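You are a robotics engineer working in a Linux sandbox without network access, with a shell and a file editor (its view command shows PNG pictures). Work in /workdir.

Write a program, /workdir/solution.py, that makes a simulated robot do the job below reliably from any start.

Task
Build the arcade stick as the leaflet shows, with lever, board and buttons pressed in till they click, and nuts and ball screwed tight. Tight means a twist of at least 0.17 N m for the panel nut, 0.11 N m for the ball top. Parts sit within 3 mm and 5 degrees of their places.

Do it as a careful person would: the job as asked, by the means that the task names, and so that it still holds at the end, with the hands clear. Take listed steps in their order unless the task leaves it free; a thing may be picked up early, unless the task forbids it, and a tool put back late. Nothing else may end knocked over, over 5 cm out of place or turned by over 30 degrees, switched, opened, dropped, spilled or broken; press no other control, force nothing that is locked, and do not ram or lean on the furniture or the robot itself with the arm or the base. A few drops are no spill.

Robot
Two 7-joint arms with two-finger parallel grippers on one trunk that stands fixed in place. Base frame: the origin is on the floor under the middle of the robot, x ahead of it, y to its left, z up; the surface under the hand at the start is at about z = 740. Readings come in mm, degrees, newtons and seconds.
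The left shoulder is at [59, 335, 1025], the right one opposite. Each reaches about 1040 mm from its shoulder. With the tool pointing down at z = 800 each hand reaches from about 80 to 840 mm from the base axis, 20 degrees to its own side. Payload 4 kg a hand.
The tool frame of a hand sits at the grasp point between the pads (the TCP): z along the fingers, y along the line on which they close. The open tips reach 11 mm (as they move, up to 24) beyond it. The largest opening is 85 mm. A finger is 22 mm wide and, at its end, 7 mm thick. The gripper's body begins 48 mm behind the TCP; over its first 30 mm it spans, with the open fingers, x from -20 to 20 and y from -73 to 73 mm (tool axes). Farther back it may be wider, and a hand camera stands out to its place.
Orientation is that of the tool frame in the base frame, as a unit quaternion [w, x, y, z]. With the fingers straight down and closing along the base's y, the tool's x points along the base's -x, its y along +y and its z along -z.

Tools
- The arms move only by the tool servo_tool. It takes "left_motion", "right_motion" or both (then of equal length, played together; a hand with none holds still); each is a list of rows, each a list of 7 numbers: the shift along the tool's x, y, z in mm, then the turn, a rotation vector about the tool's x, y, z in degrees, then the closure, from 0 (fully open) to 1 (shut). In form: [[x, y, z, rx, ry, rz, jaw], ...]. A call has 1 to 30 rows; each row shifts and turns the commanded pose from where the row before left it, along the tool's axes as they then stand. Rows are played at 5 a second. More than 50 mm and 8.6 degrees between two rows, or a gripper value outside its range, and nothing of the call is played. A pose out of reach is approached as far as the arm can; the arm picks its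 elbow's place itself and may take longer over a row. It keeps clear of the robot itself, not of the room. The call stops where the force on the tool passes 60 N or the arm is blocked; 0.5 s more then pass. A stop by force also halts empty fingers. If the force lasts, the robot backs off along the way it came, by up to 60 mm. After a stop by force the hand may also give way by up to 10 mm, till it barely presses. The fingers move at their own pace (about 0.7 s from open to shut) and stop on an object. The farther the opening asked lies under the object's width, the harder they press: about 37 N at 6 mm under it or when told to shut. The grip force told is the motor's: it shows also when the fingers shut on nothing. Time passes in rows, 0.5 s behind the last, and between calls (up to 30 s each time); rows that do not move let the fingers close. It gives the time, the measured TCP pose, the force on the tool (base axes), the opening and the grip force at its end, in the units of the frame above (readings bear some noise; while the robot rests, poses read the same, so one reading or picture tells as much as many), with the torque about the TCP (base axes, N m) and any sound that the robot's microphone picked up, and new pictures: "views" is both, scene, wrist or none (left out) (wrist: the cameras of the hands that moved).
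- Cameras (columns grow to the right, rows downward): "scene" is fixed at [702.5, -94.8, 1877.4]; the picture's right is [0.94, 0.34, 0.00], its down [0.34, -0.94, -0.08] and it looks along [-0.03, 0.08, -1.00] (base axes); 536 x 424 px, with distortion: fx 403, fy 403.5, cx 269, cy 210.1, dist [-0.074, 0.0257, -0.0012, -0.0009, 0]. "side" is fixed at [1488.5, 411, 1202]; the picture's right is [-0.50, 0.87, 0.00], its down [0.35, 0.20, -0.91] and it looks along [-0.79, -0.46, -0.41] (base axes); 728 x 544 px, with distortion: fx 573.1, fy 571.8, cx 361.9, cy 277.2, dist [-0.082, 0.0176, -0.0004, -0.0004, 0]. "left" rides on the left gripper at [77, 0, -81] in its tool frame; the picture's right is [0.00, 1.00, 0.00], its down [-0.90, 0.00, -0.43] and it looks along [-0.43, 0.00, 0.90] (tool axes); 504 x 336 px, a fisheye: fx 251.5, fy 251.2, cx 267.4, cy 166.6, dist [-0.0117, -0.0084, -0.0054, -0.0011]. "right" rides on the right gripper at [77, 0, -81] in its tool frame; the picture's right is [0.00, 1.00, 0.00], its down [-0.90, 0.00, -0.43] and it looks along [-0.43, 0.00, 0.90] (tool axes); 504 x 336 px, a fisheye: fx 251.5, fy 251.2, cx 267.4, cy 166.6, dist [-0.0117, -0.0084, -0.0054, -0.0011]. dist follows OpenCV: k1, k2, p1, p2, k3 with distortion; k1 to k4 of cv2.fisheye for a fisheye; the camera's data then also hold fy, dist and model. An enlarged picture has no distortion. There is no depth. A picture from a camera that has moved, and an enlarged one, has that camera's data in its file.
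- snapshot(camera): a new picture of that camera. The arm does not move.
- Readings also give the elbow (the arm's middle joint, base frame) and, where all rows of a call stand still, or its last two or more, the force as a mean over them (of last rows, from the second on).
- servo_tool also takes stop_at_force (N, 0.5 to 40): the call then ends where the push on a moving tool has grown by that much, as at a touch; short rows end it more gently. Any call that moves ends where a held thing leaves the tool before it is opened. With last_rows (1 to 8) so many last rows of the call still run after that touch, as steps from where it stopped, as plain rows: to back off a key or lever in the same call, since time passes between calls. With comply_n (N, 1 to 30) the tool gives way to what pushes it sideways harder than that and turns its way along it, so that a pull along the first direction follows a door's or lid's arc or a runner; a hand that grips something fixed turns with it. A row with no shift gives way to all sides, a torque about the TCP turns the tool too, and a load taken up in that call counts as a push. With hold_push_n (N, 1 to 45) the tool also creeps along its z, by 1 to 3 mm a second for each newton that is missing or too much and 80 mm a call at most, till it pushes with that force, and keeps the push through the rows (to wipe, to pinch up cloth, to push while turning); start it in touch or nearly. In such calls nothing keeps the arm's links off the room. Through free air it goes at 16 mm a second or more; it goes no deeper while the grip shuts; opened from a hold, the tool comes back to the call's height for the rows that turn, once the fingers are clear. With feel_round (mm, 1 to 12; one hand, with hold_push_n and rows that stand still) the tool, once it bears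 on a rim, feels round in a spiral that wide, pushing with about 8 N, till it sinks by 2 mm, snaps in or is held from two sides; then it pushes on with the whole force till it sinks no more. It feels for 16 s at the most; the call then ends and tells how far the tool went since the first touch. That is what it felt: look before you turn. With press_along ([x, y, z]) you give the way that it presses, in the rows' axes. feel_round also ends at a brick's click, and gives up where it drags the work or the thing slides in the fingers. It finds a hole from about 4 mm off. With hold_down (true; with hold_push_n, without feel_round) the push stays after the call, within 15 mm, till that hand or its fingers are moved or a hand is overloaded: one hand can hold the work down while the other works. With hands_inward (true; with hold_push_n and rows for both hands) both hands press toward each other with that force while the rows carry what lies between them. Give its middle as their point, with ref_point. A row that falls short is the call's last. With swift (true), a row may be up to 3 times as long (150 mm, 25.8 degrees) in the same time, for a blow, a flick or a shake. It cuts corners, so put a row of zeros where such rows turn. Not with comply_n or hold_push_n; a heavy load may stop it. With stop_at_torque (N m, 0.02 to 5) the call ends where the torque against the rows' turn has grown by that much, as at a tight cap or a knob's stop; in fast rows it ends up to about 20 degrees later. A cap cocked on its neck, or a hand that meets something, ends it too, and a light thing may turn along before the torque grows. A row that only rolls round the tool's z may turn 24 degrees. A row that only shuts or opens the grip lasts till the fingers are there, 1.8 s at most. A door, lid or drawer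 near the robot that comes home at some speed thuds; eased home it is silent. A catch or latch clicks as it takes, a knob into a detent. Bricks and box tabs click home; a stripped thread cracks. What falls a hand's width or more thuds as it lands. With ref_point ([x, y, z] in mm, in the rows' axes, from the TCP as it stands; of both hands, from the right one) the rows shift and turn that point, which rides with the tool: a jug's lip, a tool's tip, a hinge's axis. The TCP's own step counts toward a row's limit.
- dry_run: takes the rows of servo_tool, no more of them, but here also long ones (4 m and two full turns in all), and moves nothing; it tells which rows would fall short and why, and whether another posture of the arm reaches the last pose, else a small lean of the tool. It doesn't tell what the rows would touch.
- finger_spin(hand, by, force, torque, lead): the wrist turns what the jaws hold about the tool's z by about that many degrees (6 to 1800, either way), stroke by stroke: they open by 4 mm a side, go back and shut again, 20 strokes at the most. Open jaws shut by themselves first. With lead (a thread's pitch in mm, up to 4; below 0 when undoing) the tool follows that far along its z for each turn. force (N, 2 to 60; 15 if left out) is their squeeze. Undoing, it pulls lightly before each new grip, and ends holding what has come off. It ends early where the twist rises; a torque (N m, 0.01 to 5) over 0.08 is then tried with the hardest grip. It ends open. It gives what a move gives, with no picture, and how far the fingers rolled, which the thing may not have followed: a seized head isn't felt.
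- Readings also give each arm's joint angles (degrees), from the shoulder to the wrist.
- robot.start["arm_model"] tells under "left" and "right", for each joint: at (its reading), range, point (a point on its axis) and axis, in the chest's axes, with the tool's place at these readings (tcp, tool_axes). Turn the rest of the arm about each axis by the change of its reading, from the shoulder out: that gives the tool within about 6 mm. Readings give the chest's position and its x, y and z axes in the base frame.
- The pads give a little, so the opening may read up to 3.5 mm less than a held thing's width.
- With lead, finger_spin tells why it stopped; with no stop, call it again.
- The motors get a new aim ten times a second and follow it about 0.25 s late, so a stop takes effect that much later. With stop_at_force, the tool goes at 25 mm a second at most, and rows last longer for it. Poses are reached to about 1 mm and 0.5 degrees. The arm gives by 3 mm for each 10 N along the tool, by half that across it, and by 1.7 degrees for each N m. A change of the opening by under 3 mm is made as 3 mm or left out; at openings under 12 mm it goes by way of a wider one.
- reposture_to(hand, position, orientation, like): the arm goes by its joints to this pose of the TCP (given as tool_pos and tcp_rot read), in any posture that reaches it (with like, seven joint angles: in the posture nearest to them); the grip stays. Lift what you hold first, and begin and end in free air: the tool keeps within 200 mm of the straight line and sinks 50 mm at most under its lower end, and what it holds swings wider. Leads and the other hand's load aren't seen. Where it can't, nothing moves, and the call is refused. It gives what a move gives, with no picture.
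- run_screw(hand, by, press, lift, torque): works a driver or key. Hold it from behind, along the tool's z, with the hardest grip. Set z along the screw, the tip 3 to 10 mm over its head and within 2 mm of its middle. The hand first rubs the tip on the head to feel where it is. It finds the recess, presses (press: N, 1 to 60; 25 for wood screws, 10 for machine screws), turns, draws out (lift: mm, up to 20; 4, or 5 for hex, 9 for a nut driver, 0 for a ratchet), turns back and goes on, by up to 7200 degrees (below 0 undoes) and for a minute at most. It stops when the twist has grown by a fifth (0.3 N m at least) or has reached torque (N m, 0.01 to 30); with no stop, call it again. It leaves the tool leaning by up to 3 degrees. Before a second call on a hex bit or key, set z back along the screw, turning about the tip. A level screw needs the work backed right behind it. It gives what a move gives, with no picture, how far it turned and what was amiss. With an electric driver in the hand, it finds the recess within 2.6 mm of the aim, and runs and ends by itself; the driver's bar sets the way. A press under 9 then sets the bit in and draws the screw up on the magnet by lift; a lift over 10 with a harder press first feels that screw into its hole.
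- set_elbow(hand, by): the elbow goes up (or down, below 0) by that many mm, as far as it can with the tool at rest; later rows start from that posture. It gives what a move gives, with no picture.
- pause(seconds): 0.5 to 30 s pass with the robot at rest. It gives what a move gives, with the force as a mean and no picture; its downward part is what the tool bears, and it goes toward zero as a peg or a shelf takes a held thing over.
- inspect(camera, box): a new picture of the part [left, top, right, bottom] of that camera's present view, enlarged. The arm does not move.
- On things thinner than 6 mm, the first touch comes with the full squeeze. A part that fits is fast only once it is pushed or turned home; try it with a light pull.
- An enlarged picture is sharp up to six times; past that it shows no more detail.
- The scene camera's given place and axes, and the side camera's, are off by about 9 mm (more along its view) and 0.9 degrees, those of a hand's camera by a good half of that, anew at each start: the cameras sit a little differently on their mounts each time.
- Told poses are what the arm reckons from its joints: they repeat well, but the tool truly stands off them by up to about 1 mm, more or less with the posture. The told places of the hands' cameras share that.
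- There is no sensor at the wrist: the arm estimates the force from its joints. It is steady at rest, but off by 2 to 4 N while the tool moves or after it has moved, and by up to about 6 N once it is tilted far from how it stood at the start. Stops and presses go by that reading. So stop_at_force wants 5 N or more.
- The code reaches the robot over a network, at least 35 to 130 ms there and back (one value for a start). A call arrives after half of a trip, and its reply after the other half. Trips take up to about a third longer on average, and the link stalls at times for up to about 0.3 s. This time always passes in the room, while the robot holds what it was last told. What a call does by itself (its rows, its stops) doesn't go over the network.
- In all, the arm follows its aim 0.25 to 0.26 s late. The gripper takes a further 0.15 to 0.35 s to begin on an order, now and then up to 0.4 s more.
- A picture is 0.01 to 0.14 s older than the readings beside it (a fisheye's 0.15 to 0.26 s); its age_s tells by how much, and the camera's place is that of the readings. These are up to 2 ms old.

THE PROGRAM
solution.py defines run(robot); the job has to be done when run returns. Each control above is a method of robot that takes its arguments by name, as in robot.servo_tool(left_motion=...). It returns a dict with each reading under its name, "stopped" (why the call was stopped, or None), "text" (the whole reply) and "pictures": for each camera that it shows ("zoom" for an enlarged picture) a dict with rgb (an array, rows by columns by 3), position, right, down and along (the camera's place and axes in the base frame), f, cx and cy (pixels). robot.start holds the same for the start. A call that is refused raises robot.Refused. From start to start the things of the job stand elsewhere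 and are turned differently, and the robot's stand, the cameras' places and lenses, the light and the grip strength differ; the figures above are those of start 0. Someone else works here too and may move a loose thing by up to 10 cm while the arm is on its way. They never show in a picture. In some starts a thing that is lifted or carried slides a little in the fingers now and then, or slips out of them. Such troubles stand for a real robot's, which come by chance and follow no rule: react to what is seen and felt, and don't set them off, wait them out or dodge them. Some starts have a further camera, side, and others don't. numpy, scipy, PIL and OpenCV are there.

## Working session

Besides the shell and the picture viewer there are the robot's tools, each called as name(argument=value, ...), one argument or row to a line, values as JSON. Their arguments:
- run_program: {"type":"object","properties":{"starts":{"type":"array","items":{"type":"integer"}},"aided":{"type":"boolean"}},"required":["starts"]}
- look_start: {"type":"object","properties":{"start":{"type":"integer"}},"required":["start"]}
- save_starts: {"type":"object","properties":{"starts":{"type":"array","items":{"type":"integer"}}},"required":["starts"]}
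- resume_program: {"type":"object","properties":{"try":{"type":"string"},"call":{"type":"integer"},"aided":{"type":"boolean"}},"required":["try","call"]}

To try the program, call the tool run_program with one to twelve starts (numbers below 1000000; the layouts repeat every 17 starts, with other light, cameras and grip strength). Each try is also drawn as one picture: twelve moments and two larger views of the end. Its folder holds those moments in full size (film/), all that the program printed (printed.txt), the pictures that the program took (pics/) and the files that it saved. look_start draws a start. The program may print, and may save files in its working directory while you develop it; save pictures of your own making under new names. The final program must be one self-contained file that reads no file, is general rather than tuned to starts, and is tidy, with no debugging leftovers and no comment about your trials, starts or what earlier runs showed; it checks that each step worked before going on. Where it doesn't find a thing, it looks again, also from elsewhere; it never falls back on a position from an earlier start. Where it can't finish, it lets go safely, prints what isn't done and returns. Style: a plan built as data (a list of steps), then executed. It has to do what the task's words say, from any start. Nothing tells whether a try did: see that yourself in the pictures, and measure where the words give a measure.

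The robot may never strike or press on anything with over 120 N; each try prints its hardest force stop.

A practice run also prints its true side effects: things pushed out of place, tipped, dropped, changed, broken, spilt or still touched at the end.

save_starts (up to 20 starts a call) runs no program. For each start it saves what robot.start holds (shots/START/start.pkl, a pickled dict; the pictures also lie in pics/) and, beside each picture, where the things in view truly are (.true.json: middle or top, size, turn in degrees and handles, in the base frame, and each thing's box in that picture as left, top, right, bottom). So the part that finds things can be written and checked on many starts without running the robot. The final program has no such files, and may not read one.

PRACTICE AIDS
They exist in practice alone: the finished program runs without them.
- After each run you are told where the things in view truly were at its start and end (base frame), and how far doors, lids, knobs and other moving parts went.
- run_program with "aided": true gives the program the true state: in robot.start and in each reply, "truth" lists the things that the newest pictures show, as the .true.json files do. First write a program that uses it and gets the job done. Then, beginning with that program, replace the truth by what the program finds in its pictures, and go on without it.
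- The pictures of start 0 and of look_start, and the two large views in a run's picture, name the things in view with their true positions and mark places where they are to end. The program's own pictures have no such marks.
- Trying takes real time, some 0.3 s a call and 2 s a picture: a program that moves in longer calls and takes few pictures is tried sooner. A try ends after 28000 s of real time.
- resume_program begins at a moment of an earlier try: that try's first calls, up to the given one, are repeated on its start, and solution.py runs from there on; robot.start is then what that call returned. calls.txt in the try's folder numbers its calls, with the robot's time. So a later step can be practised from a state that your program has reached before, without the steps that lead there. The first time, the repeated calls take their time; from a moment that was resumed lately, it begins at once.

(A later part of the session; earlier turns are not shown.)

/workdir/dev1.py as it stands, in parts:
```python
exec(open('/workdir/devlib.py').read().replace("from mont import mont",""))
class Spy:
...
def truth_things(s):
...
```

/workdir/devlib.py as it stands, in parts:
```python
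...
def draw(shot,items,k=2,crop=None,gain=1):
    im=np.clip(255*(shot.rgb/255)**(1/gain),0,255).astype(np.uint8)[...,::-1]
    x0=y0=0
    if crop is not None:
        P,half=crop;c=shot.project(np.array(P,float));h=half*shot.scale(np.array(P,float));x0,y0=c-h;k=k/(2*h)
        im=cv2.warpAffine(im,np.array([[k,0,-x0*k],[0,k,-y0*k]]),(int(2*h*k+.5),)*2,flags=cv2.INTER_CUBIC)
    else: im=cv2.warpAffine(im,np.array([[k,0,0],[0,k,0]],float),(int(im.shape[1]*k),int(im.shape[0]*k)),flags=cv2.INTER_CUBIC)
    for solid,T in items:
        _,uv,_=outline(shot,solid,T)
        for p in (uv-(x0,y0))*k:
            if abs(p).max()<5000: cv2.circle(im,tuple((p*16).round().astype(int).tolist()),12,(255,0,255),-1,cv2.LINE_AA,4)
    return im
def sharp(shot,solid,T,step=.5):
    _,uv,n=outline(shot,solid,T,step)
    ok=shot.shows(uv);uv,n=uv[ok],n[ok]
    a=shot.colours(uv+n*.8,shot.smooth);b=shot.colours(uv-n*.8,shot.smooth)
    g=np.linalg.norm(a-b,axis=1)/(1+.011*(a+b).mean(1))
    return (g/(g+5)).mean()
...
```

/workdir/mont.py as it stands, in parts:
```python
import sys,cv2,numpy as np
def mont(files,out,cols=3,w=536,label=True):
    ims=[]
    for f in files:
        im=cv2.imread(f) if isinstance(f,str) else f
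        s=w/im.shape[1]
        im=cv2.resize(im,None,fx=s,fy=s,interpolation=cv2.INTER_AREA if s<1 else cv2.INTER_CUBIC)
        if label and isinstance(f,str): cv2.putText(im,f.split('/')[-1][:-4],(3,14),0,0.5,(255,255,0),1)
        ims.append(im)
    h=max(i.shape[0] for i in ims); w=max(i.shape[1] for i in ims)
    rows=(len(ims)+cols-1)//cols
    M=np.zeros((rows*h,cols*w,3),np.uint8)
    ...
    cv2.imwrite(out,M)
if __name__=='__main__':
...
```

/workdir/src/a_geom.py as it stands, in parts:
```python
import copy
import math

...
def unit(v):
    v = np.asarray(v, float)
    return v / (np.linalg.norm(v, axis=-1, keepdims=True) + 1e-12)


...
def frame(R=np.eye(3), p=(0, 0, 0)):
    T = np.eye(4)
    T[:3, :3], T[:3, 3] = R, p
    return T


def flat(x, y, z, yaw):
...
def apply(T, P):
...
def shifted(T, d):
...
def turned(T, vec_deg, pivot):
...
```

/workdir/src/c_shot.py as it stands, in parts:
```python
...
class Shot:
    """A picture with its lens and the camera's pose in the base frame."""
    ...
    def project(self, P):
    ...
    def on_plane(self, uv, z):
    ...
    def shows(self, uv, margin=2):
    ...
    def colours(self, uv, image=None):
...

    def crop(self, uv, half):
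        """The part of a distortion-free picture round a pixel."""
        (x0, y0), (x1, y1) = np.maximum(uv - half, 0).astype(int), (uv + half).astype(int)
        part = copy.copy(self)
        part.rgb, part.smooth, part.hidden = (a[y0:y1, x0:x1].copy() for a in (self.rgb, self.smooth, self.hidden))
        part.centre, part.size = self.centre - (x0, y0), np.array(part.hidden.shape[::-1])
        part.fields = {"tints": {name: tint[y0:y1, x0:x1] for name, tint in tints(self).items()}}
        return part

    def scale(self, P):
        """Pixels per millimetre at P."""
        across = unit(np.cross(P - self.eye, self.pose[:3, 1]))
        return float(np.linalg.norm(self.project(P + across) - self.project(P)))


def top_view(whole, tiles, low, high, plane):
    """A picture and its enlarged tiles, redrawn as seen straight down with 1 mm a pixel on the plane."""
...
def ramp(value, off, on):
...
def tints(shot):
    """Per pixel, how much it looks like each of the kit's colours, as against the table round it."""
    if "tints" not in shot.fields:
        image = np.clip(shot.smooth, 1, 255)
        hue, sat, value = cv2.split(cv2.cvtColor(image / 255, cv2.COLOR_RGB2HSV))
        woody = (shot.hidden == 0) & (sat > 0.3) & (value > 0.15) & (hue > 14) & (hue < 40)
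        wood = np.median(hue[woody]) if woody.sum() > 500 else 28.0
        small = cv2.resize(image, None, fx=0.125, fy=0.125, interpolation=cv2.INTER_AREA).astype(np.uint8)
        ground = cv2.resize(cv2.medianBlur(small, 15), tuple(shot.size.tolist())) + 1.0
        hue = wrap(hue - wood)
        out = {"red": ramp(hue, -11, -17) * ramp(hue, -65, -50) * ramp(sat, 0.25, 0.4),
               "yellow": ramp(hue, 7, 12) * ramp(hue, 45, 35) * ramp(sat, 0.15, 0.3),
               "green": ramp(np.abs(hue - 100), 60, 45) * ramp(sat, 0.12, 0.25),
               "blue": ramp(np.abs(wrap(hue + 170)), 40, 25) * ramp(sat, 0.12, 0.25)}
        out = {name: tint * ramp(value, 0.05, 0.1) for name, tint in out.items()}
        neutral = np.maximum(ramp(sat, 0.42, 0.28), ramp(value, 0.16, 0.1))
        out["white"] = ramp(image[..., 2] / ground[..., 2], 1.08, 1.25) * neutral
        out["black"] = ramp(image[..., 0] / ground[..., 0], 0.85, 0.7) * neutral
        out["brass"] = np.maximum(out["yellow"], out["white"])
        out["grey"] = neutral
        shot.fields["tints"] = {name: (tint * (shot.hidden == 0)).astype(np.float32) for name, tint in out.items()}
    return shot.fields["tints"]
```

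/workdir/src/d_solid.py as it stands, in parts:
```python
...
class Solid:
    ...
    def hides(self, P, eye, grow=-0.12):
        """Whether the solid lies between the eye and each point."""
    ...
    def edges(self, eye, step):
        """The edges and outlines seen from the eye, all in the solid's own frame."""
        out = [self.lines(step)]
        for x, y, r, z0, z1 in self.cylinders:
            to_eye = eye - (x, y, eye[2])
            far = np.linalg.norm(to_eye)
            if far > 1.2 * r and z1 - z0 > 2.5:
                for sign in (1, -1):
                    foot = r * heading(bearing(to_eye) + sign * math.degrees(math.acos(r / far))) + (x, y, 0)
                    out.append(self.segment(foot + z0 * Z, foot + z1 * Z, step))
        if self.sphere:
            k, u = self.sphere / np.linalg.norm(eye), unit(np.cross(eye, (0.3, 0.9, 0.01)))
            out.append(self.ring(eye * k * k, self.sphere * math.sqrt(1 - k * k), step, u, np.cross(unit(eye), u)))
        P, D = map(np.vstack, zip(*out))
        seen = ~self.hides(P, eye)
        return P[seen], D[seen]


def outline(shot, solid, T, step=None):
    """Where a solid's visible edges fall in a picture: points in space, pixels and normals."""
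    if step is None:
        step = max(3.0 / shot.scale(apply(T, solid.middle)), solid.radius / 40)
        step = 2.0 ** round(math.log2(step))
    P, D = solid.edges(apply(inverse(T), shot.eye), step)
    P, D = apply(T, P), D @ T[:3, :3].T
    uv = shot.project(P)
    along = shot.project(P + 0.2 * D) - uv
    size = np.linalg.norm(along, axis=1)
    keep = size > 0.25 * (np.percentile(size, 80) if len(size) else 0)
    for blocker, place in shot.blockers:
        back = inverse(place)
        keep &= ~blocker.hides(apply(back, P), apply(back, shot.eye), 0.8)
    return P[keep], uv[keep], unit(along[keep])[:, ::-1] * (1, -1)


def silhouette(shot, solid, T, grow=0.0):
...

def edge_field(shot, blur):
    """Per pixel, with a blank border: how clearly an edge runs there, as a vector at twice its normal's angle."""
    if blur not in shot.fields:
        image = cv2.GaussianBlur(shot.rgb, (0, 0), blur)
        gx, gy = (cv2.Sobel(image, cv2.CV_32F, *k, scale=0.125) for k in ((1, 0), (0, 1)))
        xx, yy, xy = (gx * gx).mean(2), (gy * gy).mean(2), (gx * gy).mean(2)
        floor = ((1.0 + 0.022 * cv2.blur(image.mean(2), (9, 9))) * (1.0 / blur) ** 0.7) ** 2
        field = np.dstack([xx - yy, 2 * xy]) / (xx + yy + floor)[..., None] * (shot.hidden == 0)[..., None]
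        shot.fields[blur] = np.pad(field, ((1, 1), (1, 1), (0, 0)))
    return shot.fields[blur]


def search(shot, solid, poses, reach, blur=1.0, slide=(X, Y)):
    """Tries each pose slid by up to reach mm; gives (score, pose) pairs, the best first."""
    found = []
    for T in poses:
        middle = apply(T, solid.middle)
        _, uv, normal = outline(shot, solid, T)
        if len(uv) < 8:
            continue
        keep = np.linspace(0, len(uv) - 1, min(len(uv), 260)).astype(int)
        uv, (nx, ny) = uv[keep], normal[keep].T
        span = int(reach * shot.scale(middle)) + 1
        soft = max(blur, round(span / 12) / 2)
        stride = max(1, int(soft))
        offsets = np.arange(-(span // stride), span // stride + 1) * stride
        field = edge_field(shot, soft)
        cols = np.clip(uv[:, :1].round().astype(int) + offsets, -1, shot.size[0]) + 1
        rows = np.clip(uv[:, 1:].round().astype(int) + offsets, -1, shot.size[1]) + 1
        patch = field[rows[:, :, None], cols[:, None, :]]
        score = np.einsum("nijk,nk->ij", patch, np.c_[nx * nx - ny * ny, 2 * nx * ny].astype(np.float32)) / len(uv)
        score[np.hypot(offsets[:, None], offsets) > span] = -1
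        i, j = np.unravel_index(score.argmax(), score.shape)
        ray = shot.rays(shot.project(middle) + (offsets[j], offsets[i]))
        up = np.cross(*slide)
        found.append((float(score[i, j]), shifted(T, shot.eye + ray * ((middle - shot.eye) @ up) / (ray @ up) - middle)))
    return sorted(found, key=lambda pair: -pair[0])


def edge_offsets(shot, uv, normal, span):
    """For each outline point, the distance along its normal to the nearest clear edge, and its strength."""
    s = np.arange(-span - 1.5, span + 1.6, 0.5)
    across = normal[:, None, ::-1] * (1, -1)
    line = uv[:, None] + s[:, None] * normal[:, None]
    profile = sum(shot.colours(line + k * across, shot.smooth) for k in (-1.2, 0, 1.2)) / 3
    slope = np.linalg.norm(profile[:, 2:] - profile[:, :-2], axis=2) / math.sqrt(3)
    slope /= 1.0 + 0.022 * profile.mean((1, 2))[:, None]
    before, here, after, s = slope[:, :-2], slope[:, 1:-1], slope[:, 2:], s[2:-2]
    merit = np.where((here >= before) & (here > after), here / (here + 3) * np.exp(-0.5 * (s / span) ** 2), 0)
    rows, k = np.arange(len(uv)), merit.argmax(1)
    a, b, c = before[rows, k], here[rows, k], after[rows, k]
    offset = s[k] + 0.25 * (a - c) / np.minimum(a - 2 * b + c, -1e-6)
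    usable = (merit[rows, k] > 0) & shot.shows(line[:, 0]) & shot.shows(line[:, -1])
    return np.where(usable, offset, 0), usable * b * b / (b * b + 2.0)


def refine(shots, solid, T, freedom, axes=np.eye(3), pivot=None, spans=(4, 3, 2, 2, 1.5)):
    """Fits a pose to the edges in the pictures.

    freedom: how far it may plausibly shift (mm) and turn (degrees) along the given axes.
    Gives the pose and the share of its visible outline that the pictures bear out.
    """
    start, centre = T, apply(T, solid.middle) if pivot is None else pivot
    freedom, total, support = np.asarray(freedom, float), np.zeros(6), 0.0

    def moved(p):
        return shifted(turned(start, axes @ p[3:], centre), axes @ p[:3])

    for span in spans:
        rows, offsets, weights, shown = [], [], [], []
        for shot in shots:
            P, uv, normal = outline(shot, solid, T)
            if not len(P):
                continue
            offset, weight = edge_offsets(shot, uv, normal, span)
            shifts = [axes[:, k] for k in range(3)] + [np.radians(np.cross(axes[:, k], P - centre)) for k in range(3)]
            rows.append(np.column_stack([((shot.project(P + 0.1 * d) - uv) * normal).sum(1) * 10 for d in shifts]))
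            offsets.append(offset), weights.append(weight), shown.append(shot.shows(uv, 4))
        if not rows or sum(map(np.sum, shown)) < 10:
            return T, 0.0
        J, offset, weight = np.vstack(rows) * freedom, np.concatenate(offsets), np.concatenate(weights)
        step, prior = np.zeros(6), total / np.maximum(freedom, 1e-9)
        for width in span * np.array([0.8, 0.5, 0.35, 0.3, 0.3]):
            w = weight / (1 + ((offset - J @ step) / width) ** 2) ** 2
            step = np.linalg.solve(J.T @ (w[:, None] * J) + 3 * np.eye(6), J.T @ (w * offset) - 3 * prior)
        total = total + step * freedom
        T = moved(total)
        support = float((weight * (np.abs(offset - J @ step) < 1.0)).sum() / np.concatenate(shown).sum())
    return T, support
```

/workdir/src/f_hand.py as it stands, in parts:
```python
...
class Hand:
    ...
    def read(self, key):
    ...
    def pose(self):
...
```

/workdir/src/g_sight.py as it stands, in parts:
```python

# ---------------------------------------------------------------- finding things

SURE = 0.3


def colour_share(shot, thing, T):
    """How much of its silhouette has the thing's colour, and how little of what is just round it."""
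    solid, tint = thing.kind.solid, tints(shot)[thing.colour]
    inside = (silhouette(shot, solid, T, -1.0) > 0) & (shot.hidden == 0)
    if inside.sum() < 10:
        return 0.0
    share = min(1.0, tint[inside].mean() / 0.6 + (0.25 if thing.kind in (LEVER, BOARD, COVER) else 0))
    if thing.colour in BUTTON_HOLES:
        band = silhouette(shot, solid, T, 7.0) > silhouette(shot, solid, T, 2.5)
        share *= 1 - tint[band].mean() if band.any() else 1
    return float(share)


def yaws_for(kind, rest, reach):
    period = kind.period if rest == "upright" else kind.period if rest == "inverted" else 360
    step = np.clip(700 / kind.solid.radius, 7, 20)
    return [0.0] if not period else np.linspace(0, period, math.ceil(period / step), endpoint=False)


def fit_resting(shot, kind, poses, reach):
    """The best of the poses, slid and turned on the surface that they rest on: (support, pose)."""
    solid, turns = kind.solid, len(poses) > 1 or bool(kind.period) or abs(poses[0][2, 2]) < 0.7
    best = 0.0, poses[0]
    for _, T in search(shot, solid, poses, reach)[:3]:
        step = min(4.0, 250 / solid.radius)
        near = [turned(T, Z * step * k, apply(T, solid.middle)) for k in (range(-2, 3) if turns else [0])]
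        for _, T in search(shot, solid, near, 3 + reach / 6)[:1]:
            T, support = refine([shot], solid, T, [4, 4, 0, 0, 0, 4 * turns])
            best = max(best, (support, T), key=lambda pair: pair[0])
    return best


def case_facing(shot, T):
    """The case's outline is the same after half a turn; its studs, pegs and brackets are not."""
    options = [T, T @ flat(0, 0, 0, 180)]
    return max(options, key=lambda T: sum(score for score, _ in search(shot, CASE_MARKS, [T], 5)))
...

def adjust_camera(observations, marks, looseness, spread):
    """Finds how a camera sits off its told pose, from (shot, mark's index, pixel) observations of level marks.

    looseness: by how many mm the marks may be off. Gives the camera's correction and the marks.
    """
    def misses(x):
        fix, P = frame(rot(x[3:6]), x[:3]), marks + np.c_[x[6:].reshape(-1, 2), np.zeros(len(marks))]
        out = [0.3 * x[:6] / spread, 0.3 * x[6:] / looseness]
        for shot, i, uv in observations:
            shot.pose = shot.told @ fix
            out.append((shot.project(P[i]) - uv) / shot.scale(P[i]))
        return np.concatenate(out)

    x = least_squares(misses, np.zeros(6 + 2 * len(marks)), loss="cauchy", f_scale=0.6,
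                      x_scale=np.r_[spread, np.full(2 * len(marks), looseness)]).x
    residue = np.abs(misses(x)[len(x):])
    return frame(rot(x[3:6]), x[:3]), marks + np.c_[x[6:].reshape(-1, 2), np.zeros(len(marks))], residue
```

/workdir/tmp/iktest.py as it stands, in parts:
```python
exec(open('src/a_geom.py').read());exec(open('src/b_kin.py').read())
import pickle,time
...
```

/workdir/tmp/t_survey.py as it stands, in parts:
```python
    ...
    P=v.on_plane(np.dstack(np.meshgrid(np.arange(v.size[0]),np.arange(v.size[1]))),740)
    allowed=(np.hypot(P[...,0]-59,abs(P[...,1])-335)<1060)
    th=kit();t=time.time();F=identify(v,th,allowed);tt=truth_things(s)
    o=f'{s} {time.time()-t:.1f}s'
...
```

View /workdir/tmp/a.png

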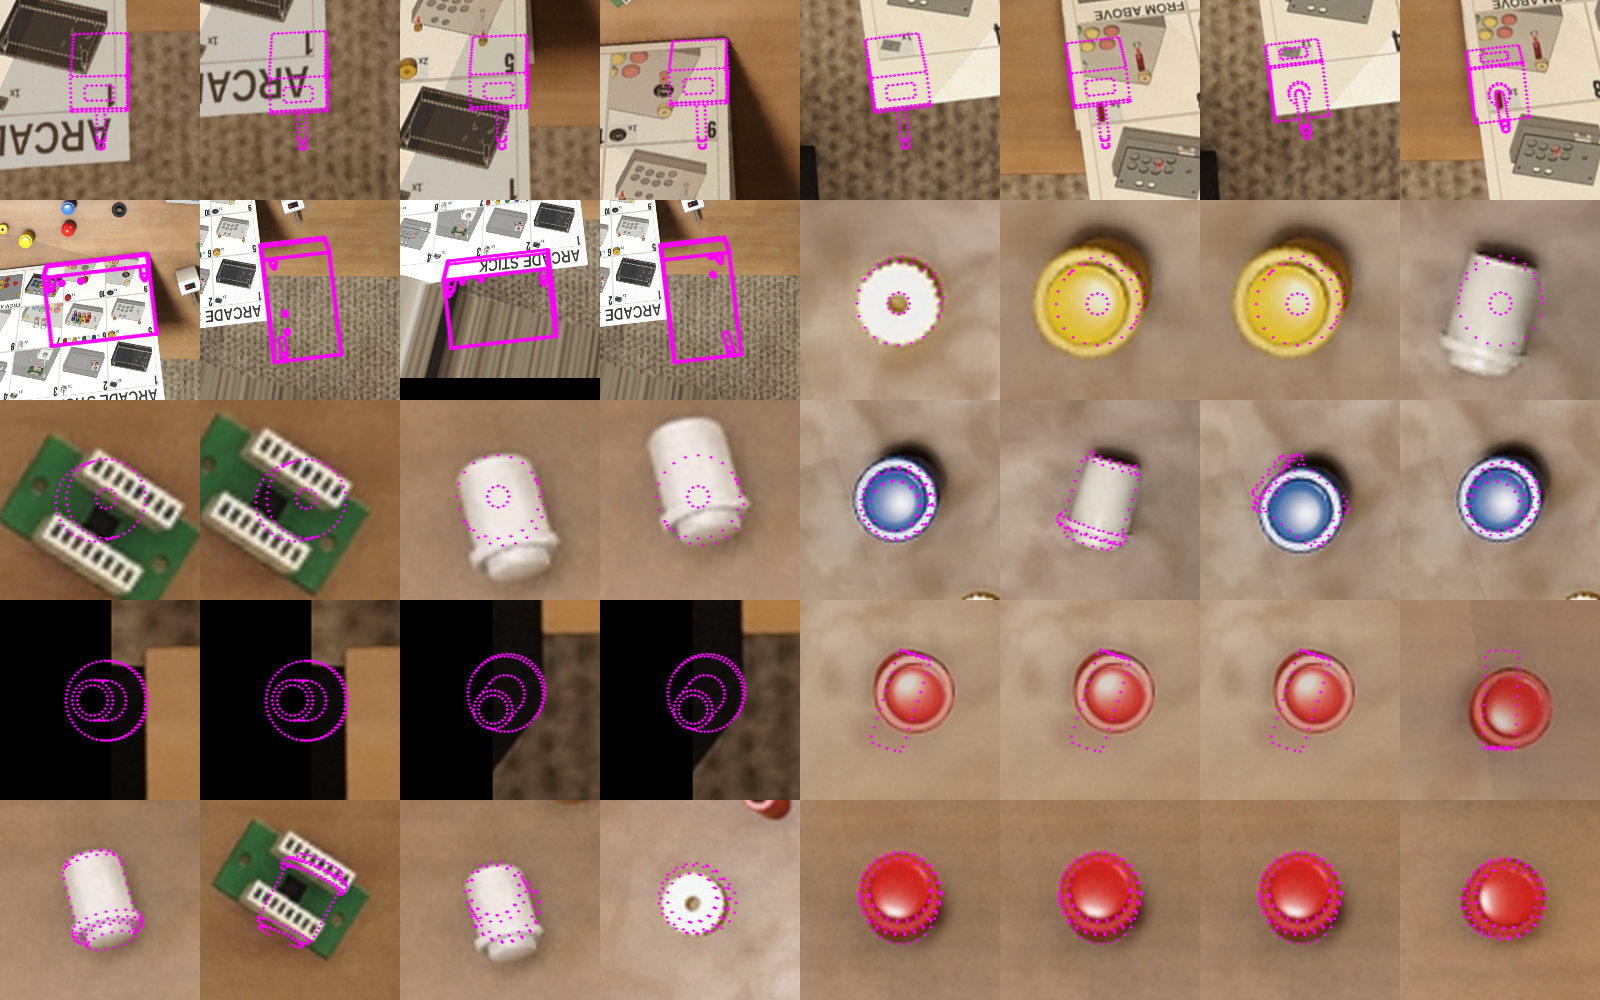

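```bash
cd /workdir && python3 - <<'E'
s=open('src/d_solid.py').read()
s=s.replace('''        soft = max(blur, round(span / 12) / 2)
        stride = max(1, int(soft))
''','''        soft = 1.0 if span < 16 else 2.0 if span < 40 else 4.0
        stride = max(int(soft), span // 80)
''').replace("def search(shot, solid, poses, reach, blur=1.0, slide=(X, Y)):","def search(shot, solid, poses, reach, slide=(X, Y)):")
s=s.replace("min(len(uv), 260))","min(len(uv), 200))")
s=s.replace('''def edge_offsets(''','''def agreement(shot, solid, T):
    """How well the picture's edges run along the solid's visible outline: 0 by chance, 1 at best."""
    _, uv, normal = outline(shot, solid, T)
    shown = shot.shows(uv)
    if shown.sum() < max(10, 0.25 * len(uv)):
        return 0.0
    (nx, ny), field = normal[shown].T, shot.colours(uv[shown] + 1, edge_field(shot, 1.0))
    return float((field[:, 0] * (nx * nx - ny * ny) + field[:, 1] * 2 * nx * ny).mean())


def edge_offsets(''')
open('src/d_solid.py','w').write(s)
s=open('src/c_shot.py').read()
i=s.index('    def crop(');j=s.index('    def scale(')
s=s[:i]+'''    def hide(self, mask):
        self.hidden = self.hidden | mask
        for key, field in self.fields.items():
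            if key != "tints":
                field[1:-1, 1:-1][mask > 0] = 0

'''+s[j:]
open('src/c_shot.py','w').write(s)
s=open('src/a_geom.py').read()
s=s.replace('import copy\n','')
open('src/a_geom.py','w').write(s)
s=open('src/g_sight.py').read()
i=s.index('def adjust_camera')
s='''

# ---------------------------------------------------------------- finding things

SURE = 0.24


def colour_share(shot, thing, T):
    """How much of its silhouette has the thing's colour, and how little of what is just round it."""
    solid, tint = thing.kind.solid, tints(shot)[thing.colour]
    hull = cv2.convexHull(shot.project(apply(T, solid.cloud)).astype(np.float32))[:, 0]
    middle = shot.project(apply(T, solid.middle))
    inside = (middle + (hull - middle) * np.array([0.35, 0.55, 0.7, 0.85])[:, None, None]).reshape(-1, 2)
    around = hull + unit(hull - middle) * 5 * shot.scale(apply(T, solid.middle))
    share = min(1.0, shot.colours(inside, tint).mean() / (0.35 if thing.kind in (LEVER, BOARD, COVER) else 0.6))
    return float(share * (1 - shot.colours(around, tint).mean() * (thing.colour in BUTTON_HOLES)))


def resting(kind, rest, spot, step=None):
    """The poses of a kind that rests so with its middle over a spot."""
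    period = 360 if rest == "lying" else kind.period
    step = step or np.clip(600 / kind.solid.radius, 6, 20)
    lie = kind.rests[rest]
    lie = shifted(lie, -apply(lie, kind.solid.middle) * (1, 1, 0))
    return [flat(*spot, yaw) @ lie for yaw in np.linspace(0, period, max(1, math.ceil(period / step)), endpoint=False)]


def fit_resting(shot, solid, poses, reach, turns=True, tries=3):
    """The best of the poses, slid and turned on the surface that they rest on: (agreement, pose)."""
    best = 0.0, poses[0]
    for _, T in search(shot, solid, poses, reach)[:tries]:
        step = min(4.0, 200 / solid.radius)
        for near in [15.0] * (reach > 30) + [4.0]:
            options = [turned(T, Z * step * k, apply(T, solid.middle)) for k in (range(-2, 3) if turns else [0])]
            T = (search(shot, solid, options, near) or [(0, T)])[0][1]
        T = refine([shot], solid, T, [4, 4, 0, 0, 0, 4 * turns])
        best = max(best, (agreement(shot, solid, T), T), key=lambda pair: pair[0])
    return best


def case_facing(shot, T):
    """The case's outline is the same after half a turn; its studs, pegs and brackets are not."""
    options = [T, T @ flat(0, 0, 0, 180)]
    return max(options, key=lambda T: sum(score for score, _ in search(shot, CASE_MARKS, [T], 4)))


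def round_spots(view, inner, outer, count):
    """Pixels of a top view that edges run round at about these radii."""
    dx, dy = np.meshgrid(*[np.arange(-outer, outer + 1.0)] * 2)
    r2 = np.maximum(dx * dx + dy * dy, 1)
    ring = (r2 >= inner ** 2) * (r2 <= outer ** 2) / r2 ** 1.5
    field = edge_field(view, 1.0)[1:-1, 1:-1]
    heat = sum(cv2.filter2D(field[..., k], -1, np.float32(ring * lobes), borderType=cv2.BORDER_CONSTANT)
               for k, lobes in enumerate((dx * dx - dy * dy, 2 * dx * dy)))
    heat = cv2.GaussianBlur(heat, (0, 0), 2.0) * (view.hidden == 0)
    spots = []
    while len(spots) < count:
        v, u = np.unravel_index(heat.argmax(), heat.shape)
        spots.append(np.array([u, v], float))
        cv2.circle(heat, (int(u), int(v)), outer + 4, -1, -1)
    return spots


def sightings(view, thing, spots, floor):
    """How well the thing fits at each of the spots that have its colour: (score, pose) pairs."""
    kind, out = thing.kind, []
    patch = np.dstack(np.meshgrid(*[np.linspace(-0.5, 0.5, 9) * kind.solid.radius] * 2))
    for uv in spots:
        if view.colours(uv + patch, tints(view)[thing.colour]).mean() > 0.12:
            for rest, lie in kind.rests.items():
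                height = apply(lie, kind.solid.middle)[2]
                poses = resting(kind, rest, view.on_plane(uv, floor + height) - height * Z)
                score, T = fit_resting(view, kind.solid, poses, 0.65 * kind.solid.radius, len(poses) > 1)
                out.append((score * colour_share(view, thing, T) * (1 if rest == kind.usual else 0.8), T))
    return out


def large_sighting(view, thing):
    kind = thing.kind
    if kind is LEAFLET:
        poses = [flat(x, y, TABLE, yaw) @ kind.rests["upright"]
                 for x in range(450, 900, 100) for y in range(-400, 100, 100) for yaw in range(-21, 22, 7)]
        poses = [T for _, T in search(view, kind.solid, poses, 70)[:20]]
        return fit_resting(view, kind.solid, poses, 39)
    poses = [T for _, T in search(view, kind.solid, resting(kind, "upright", (750, 50, TABLE)), 480)[:10]]
    score, T = fit_resting(view, kind.solid, poses, 39)
    return score, case_facing(view, T) if kind is CASE else T


def identify(view, things, floor=TABLE):
    """Gives each thing the best place in a top view that no other has a better claim to: {thing: pose}."""
    found = {}

    def claim(thing, score, T):
        if score > SURE and thing not in found and view.shows(view.project(apply(T, thing.kind.solid.middle))):
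            found[thing] = T
            thing.score = score
            view.hide(silhouette(view, thing.kind.solid, T, 3.0))

    for thing in [t for kind in (LEAFLET, PANEL, CASE) for t in things if t.kind is kind]:
        claim(thing, *large_sighting(view, thing))
    for kinds, inner, outer, count in (((LEVER, BOARD), 14, 32, 30), ((BUTTON, BALL, SMALL, NUT, COVER, SLEEVE), 5, 19, 34)):
        group, seen = [t for t in things if t.kind in kinds], {}
        spots = round_spots(view, inner, outer, count) if group else []
        for thing in group:
            if thing.name not in seen:
                seen[thing.name] = sightings(view, thing, spots, floor)
        for score, T, thing in sorted(((*pair, t) for t in group for pair in seen[t.name]), key=lambda c: -c[0]):
            claim(thing, score, T)
    return found


'''+s[i:]
open('src/g_sight.py','w').write(s)
s=open('src/d_solid.py').read()
s=s.replace('''    Gives the pose and the share of its visible outline that the pictures bear out.
''','').replace("freedom, total, support = np.asarray(freedom, float), np.zeros(6), 0.0","freedom, total = np.asarray(freedom, float), np.zeros(6)")
s=s.replace('''        support = float((weight * (np.abs(offset - J @ step) < 1.0)).sum() / np.concatenate(shown).sum())
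    return T, support''','    return T').replace("            return T, 0.0\n","            return T\n")
s=s.replace("rows, offsets, weights, shown = [], [], [], []","rows, offsets, weights = [], [], []").replace("offsets.append(offset), weights.append(weight), shown.append(shot.shows(uv, 4))","offsets.append(offset)\n            weights.append(weight)").replace("if not rows or sum(map(np.sum, shown)) < 10:","if not rows:")
open('src/d_solid.py','w').write(s)
s=open('tmp/t_survey.py').read()
s=s.replace("allowed=(np.hypot(P[...,0]-59,abs(P[...,1])-335)<1060)","v.hide(((np.hypot(P[...,0]-59,abs(P[...,1])-335)>1120)|(P[...,0]<190)).astype(np.uint8));v0=v.hidden.copy()").replace("identify(v,th,allowed)","identify(v,th);v.hidden=v0").replace("F[t][1]","F[t]").replace("F[t][0]","t.score")
open('tmp/t_survey.py','w').write(s)
E
python3 tmp/t_survey.py 17 18 19 20 21 22
```

```text
Traceback (most recent call last):
  File "/workdir/tmp/t_survey.py", line 9, in <module>
    th=kit();t=time.time();F=identify(v,th);v.hidden=v0;tt=truth_things(s)
                             ~~~~~~~~^^^^^^
  File "/workdir/src/g_sight.py", line 107, in identify
    seen[thing.name] = sightings(view, thing, spots, floor)
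                       ~~~~~~~~~^^^^^^^^^^^^^^^^^^^^^^^^^^^
  File "/workdir/src/g_sight.py", line 73, in sightings
    score, T = fit_resting(view, kind.solid, poses, 0.65 * kind.solid.radius, len(poses) > 1)
               ~~~~~~~~~~~^^^^^^^^^^^^^^^^^^^^^^^^^^^^^^^^^^^^^^^^^^^^^^^^^^^^^^^^^^^^^^^^^^^
  File "/workdir/src/g_sight.py", line 33, in fit_resting
    for near in [15.0] * (reach > 30) + [4.0]:
                ~~~~~~~^~~~~~~~~~~~~~
TypeError: can't multiply sequence by non-int of type 'numpy.bool'
```

```bash
cd /workdir && sed -i 's/for near in \[15.0\] \* (reach > 30) + \[4.0\]:/for near in (15.0, 4.0) if reach > 30 else (4.0,):/' src/g_sight.py && python3 tmp/t_survey.py 17 18 19 20 21 22
```

```text
17 29.2s | leaflet 0.78 d9 a1 | case 0.81 d18 a0 | lever 0.75 d14 a1 | board 0.80 d19 a0 | panel 0.97 d19 a1 | sleeve 0.72 d16 | dust co 0.78 d13 | ball 0.94 | nut 0.86 | small b 0.34 d10 | red but 0.79 d11 | yellow  0.86 d14 | green b 0.81 d20 | blue bu 0.85 d12 | nut 0.83 | small b 0.30 d19 INVERTED | red but 0.78 d17 | yellow  0.81 d14 | green b 0.81 d18 | blue bu 0.84 d16
18 24.8s | leaflet 0.90 d8 a0 | case 0.71 d19 a1 | lever 0.61 d14 a2 | board 0.66 d18 a1 | panel 0.96 d17 a1 | sleeve 0.80 d26 | dust co 0.75 d22 | ball 0.87 | nut 0.78 | small b 0.52 d24 | red but 0.79 d21 | yellow  0.69 d23 | green b 0.76 d25 | blue bu 0.81 d25 | nut 0.74 | small b 0.31 d18 UPRIGHT | red but 0.79 d24 | yellow  0.65 d22 | green b 0.75 d19 | blue bu 0.81 d24
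19 24.4s | leaflet 0.90 d11 a0 | case 0.71 d7 a0 | lever 0.80 d10 a1 | board 0.79 d11 a0 | panel 0.96 d10 a1 | sleeve 0.74 d7 | dust co 0.79 d8 | ball 0.87 | nut 0.88 | small b 0.44 d5 | red but 0.80 d7 | yellow  0.78 d7 | green b 0.80 d5 | blue bu 0.77 d7 | nut 0.81 | small b 0.28 d9 | red but 0.77 d5 | yellow  0.73 d5 | green b 0.78 d7 | blue bu 0.73 d7
20 24.4s | leaflet 0.77 d17 a0 | case 0.76 d2 a1 | lever 0.72 d5 a0 | board 0.74 d6 a1 | panel 0.95 d4 a0 | sleeve 0.86 d4 | dust co 0.78 d4 | ball 0.97 | nut 0.89 | small b 0.45 d4 | red but 0.83 d1 | yellow  0.90 d1 | green b 0.80 d1 | blue bu 0.84 d2 | nut 0.88 | small b 0.27 d4 | red but 0.81 d2 | yellow  0.79 d0 | green b 0.77 d3 | blue bu 0.71 d1
21 19.9s | leaflet 0.59 d11 a1 | case 0.62 d12 a0 | lever 0.69 d18 a0 | board 0.73 d19 a1 | panel 0.77 d17 a0 | sleeve 0.82 d13 | dust co 0.77 d13 | ball 0.96 | nut 0.84 | small b 0.40 d12 | red but 0.81 d13 | yellow  0.80 d12 | green b 0.78 d11 | blue bu 0.83 d12 | nut 0.82 | small b 0.31 d7 | red but 0.80 d15 | yellow  0.80 d11 | green b 0.78 d11 | blue bu 0.82 d12
22 26.9s | leaflet 0.68 d40 a2 | case 0.63 d29 a1 | lever 0.68 d26 a0 | board 0.70 d29 a-1 | panel 0.93 d27 a0 [sleeve MISSING] | dust co 0.78 d34 | ball 0.97 | nut 0.84 | small b 0.37 d35 | red but 0.84 d33 | yellow  0.73 d31 | green b 0.79 d33 | blue bu 0.80 d31 | nut 0.81 | small b 0.36 d33 | red but 0.75 d35 | yellow  0.73 d35 | green b 0.78 d32 | blue bu 0.66 d34
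```

```bash
cd /workdir && cat > tmp/t_dbg.py <<'E'
exec(open('dev1.py').read())
from mont import mont
ims=[]
for s,name in [a.split(':') for a in sys.argv[1:]]:
    d=pickle.load(open(f'runs/011_start{s}/data.pkl','rb'))
    v=top_view(Shot(d['start']['scene']),[Shot(p) for p in d['tiles']],(170,-700),(1250,620),740)
    th=[t for t in kit() if t.name.startswith(name)][0]
    tt=truth_things(int(s));b=[u for u in tt if u.kind is BUTTON]
    off=np.median([fit_resting(v,BUTTON.solid,[u.pose],39,False)[1][:3,3]-u.pose[:3,3] for u in b],0)
    sp=np.array(round_spots(v,5,19,200))
    for u in tt:
        if u.kind is th.kind:
            dd=np.linalg.norm(sp-v.project(u.middle+off),axis=1);i=dd.argmin()
            S=sorted(sightings(v,th,[sp[i]],740),key=lambda p:-p[0])
            print(s,name,'spot',i,round(dd[i]),[(round(a,2),round(colour_share(v,th,T),2),round(T[2,2],1)) for a,T in S])
            ims.append(draw(v,[],260,(u.middle+off,32)))
            ims.append(draw(v,[(th.kind.solid,T) for a,T in S if abs(T[2,2])<.5 or th.kind is not SMALL][:1],260,(u.middle+off,32)))
mont(ims,'tmp/a.png',6,260)
E
python3 tmp/t_dbg.py 17:small 18:small 19:small 21:small 22:sleeve
```

```text
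17 small spot 41 7 [(0.3, 1.0, np.float64(-1.0)), (0.29, 1.0, np.float64(1.0)), (0.25, 0.9, np.float64(0.1))]
17 small spot 45 5 [(0.34, 0.92, np.float64(0.1)), (0.31, 1.0, np.float64(-1.0)), (0.27, 1.0, np.float64(1.0))]
18 small spot 38 11 [(0.52, 1.0, np.float64(0.1)), (0.4, 1.0, np.float64(-1.0)), (0.39, 1.0, np.float64(1.0))]
18 small spot 51 5 [(0.31, 1.0, np.float64(1.0)), (0.3, 1.0, np.float64(-1.0)), (0.29, 0.94, np.float64(0.1))]
19 small spot 50 5 [(0.44, 1.0, np.float64(0.1)), (0.32, 1.0, np.float64(-1.0)), (0.28, 1.0, np.float64(1.0))]
19 small spot 63 3 [(0.28, 0.92, np.float64(0.1)), (0.24, 1.0, np.float64(1.0)), (0.21, 0.91, np.float64(-1.0))]
21 small spot 39 8 [(0.31, 1.0, np.float64(0.1)), (0.28, 1.0, np.float64(1.0)), (0.28, 1.0, np.float64(-1.0))]
21 small spot 38 6 [(0.4, 1.0, np.float64(0.1)), (0.36, 1.0, np.float64(-1.0)), (0.32, 1.0, np.float64(1.0))]
22 sleeve spot 54 3 []
```

View /workdir/tmp/a.png

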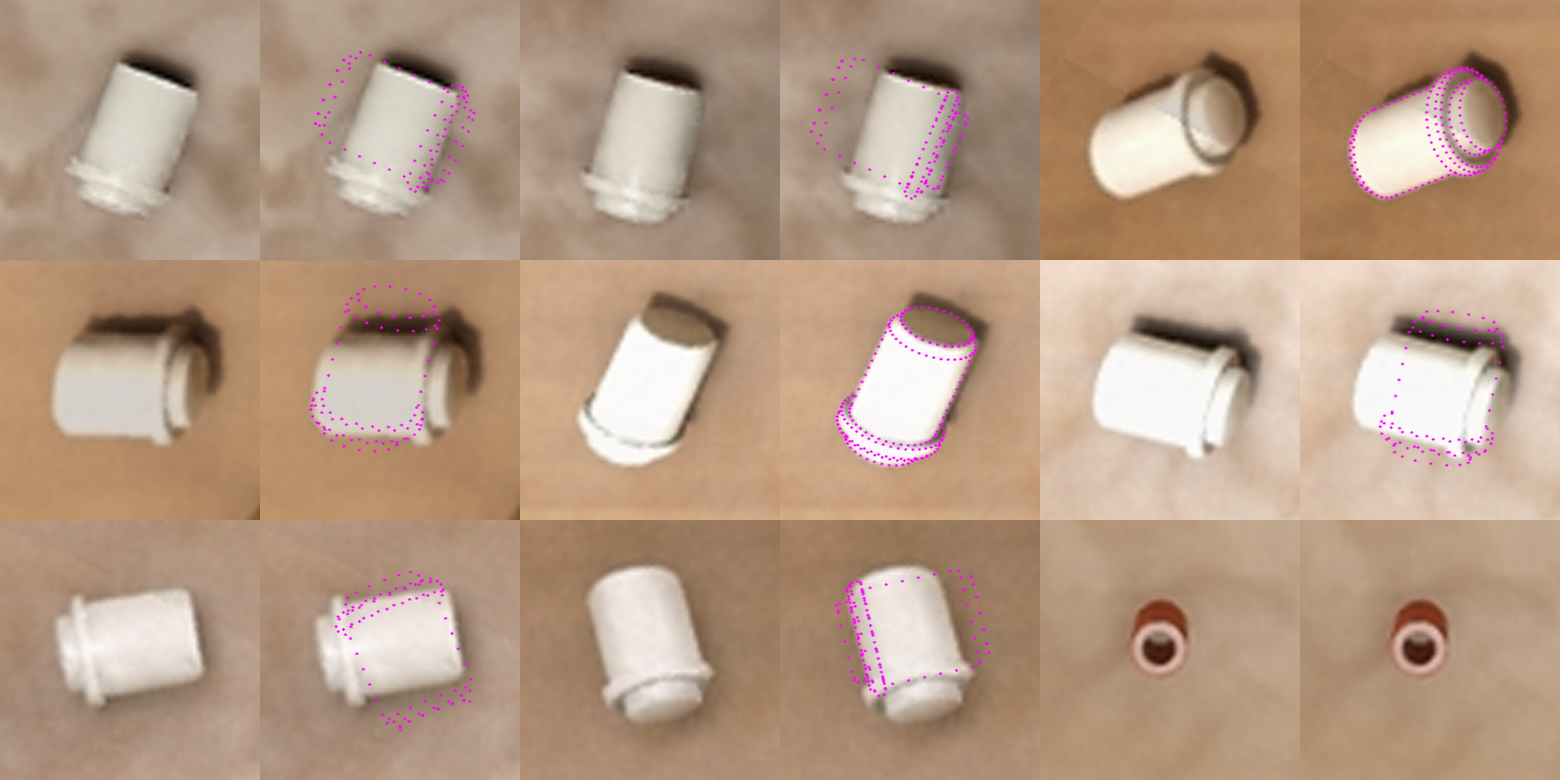

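```bash
cd /workdir && python3 - <<'E'
s=open('src/d_solid.py').read()
s=s.replace('''        seen = ~self.hides(P, eye)
        return P[seen], D[seen]
''','''        seen = ~self.hides(P, eye)
        P, D = P[seen], D[seen]
        side, behind = 0.5 * unit(np.cross(D, eye - P)), P + 2 * self.radius * unit(P - eye)
        inner = self.hides(np.vstack([behind + side, behind - side]), eye).reshape(2, -1).all(0)
        return P, D, np.where(inner, 0.3, 1.0)
''').replace('"""The edges and outlines seen from the eye, all in the solid\'s own frame."""','"""The edges seen from the eye, in the solid\'s own frame: points, directions, and weights that favour its rim."""')
s=s.replace('''    P, D = solid.edges(''','''    P, D, weight = solid.edges(''').replace("unit(along[keep])[:, ::-1] * (1, -1)","unit(along[keep])[:, ::-1] * (1, -1), weight[keep]").replace("points in space, pixels and normals.","points in space, pixels, normals and weights.")
s=s.replace('''        _, uv, normal = outline(shot, solid, T)
        if len(uv) < 8:''','''        _, uv, normal, weight = outline(shot, solid, T)
        if len(uv) < 8:''')
s=s.replace('''        uv, (nx, ny) = uv[keep], normal[keep].T
''','''        uv, wanted = uv[keep], doubled(normal[keep]) * weight[keep, None] / weight[keep].sum()
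''')
s=s.replace('''np.einsum("nijk,nk->ij", patch, np.c_[nx * nx - ny * ny, 2 * nx * ny].astype(np.float32)) / len(uv)''','''(patch.reshape(len(uv), -1, 2) @ np.float32(wanted)[..., None]).sum(0).reshape(len(offsets), -1)''')
s=s.replace('''    _, uv, normal = outline(shot, solid, T)
    shown''','''    _, uv, normal, weight = outline(shot, solid, T)
    shown''')
s=s.replace('''    (nx, ny), field = normal[shown].T, shot.colours(uv[shown] + 1, edge_field(shot, 1.0))
    return float((field[:, 0] * (nx * nx - ny * ny) + field[:, 1] * 2 * nx * ny).mean())''','''    field = shot.colours(uv[shown] + 1, edge_field(shot, 1.0))
    return float(np.average((field * doubled(normal[shown])).sum(1), weights=weight[shown]))''')
s=s.replace("            P, uv, normal = outline(shot, solid, T)","            P, uv, normal, _ = outline(shot, solid, T)")
s=s.replace('''def edge_field(''','''def doubled(normal):
    return np.c_[normal[:, 0] ** 2 - normal[:, 1] ** 2, 2 * normal[:, 0] * normal[:, 1]]


def edge_field(''')
s=s.replace('''        cols = np.clip(uv[:, :1].round().astype(int) + offsets, -1, shot.size[0]) + 1
        rows = np.clip(uv[:, 1:].round().astype(int) + offsets, -1, shot.size[1]) + 1
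        patch = field[rows[:, :, None], cols[:, None, :]]
''','''        cols = np.clip(uv[:, :1].round().astype(int) + offsets, -1, shot.size[0]) + 1
        rows = np.clip(uv[:, 1:].round().astype(int) + offsets, -1, shot.size[1]) + 1
        patch = field.reshape(-1, 2).take(rows[:, :, None] * field.shape[1] + cols[:, None, :], axis=0)
''')
open('src/d_solid.py','w').write(s)
s=open('devlib.py').read().replace("_,uv,_=outline","_,uv,_,_=outline").replace("_,uv,n=outline","_,uv,n,_=outline");open('devlib.py','w').write(s)
s=open('src/g_sight.py').read()
s=s.replace("(0.35 if thing.kind in (LEVER, BOARD, COVER) else 0.6)","(0.5 if thing.kind in (BUTTON, BALL, SMALL, NUT) else 0.25)").replace(".mean() > 0.12:",".mean() > (0.03 if kind is SLEEVE else 0.15):")
open('src/g_sight.py','w').write(s)
s=open('src/c_shot.py').read().replace("ramp(hue, -11, -17)","ramp(hue, -10, -15)");open('src/c_shot.py','w').write(s)
s=open('src/a_geom.py').read()
s=s.replace("return v / (np.linalg.norm(v, axis=-1, keepdims=True) + 1e-12)","return v / (np.sqrt((v * v).sum(-1, keepdims=True)) + 1e-12)")
open('src/a_geom.py','w').write(s)
E
python3 tmp/t_survey.py 17 18 19 20 21 22 | sed -E 's/\| (red|yel|gre|blu)[^|]*//g'; python3 -m cProfile -s tottime tmp/t_survey.py 17 | head -24 | cut -c1-120
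```

```text
17 11.5s | leaflet 0.74 d9 a1 | case 0.82 d18 a0 | lever 0.74 d14 a0 | board 0.79 d19 a0 | panel 0.96 d19 a1 | sleeve 0.72 d16 | dust co 0.89 d13 | ball 0.94 | nut 0.84 | small b 0.35 d10 | nut 0.79 | small b 0.28 d19 UPRIGHT 
18 10.6s | leaflet 0.89 d8 a0 | case 0.68 d16 a1 | lever 0.61 d14 a2 | board 0.65 d18 a1 | panel 0.95 d17 a1 | sleeve 0.81 d26 | dust co 0.87 d22 | ball 0.87 | nut 0.74 | small b 0.61 d24 | nut 0.68 | small b 0.39 d20 
19 11.9s | leaflet 0.89 d11 a0 | case 0.72 d7 a0 | lever 0.80 d10 a1 | board 0.79 d11 a0 | panel 0.96 d10 a1 | sleeve 0.73 d7 | dust co 0.90 d8 | ball 0.87 | nut 0.86 | small b 0.49 d7 | nut 0.76 | small b 0.38 d6 
20 10.2s | leaflet 0.73 d17 a0 | case 0.78 d2 a1 | lever 0.70 d5 a0 | board 0.77 d6 a1 | panel 0.94 d4 a0 | sleeve 0.86 d4 | dust co 0.89 d4 | ball 0.97 | nut 0.88 | small b 0.54 d4 | nut 0.87 | small b 0.41 d4 
21 11.5s | leaflet 0.53 d11 a1 [case MISSING] | lever 0.69 d18 a0 | board 0.75 d19 a0 | panel 0.75 d285 a86 | sleeve 0.79 d13 | dust co 0.88 d13 | ball 0.96 | nut 0.83 | small b 0.49 d12 | nut 0.81 | small b 0.34 d10 
22 12.1s | leaflet 0.69 d40 a2 | case 0.66 d29 a1 | lever 0.67 d26 a0 | board 0.71 d29 a-1 | panel 0.92 d27 a0 | sleeve 0.61 d36 | dust co 0.89 d34 | ball 0.97 | nut 0.88 | small b 0.50 d33 | nut 0.82 | small b 0.40 d76 UPRIGHT 
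17 12.9s | leaflet 0.74 d9 a1 | case 0.82 d18 a0 | lever 0.74 d14 a0 | board 0.79 d19 a0 | panel 0.96 d19 a1 | sleeve 0.
         5359534 function calls (5343315 primitive calls) in 14.874 seconds

   Ordered by: internal time

   ncalls  tottime  percall  cumtime  percall filename:lineno(function)
   206871    2.258    0.000    2.258    0.000 {method 'reduce' of 'numpy.ufunc' objects}
      490    1.836    0.004    9.038    0.018 d_solid.py:133(search)
     2903    1.798    0.001    1.798    0.001 {method 'take' of 'numpy.ndarray' objects}
     9018    1.388    0.000    2.727    0.000 d_solid.py:51(hides)
    35374    0.829    0.000    0.939    0.000 c_shot.py:38(project)
     4509    0.385    0.000    4.387    0.001 d_solid.py:69(edges)
    19021    0.294    0.000    0.935    0.000 numeric.py:1556(cross)
      266    0.235    0.001    2.990    0.011 d_solid.py:187(refine)
   114135    0.222    0.000    0.348    0.000 numeric.py:1420(normalize_axis_tuple)
    45235    0.218    0.000    0.398    0.000 a_geom.py:13(unit)
    20902    0.212    0.000    0.623    0.000 d_solid.py:23(segment)
     1330    0.199    0.000    0.638    0.000 d_solid.py:170(edge_offsets)
     2981    0.198    0.000    0.560    0.000 c_shot.py:53(shows)
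     4914    0.190    0.000    0.190    0.000 {remap}
        4    0.190    0.048    0.190    0.048 {filter2D}
     4509    0.186    0.000    5.832    0.001 d_solid.py:90(outline)
     9016    0.174    0.000    0.190    0.000 _methods.py:98(_clip)
    57063    0.156    0.000    0.576    0.000 numeric.py:1482(moveaxis)
```

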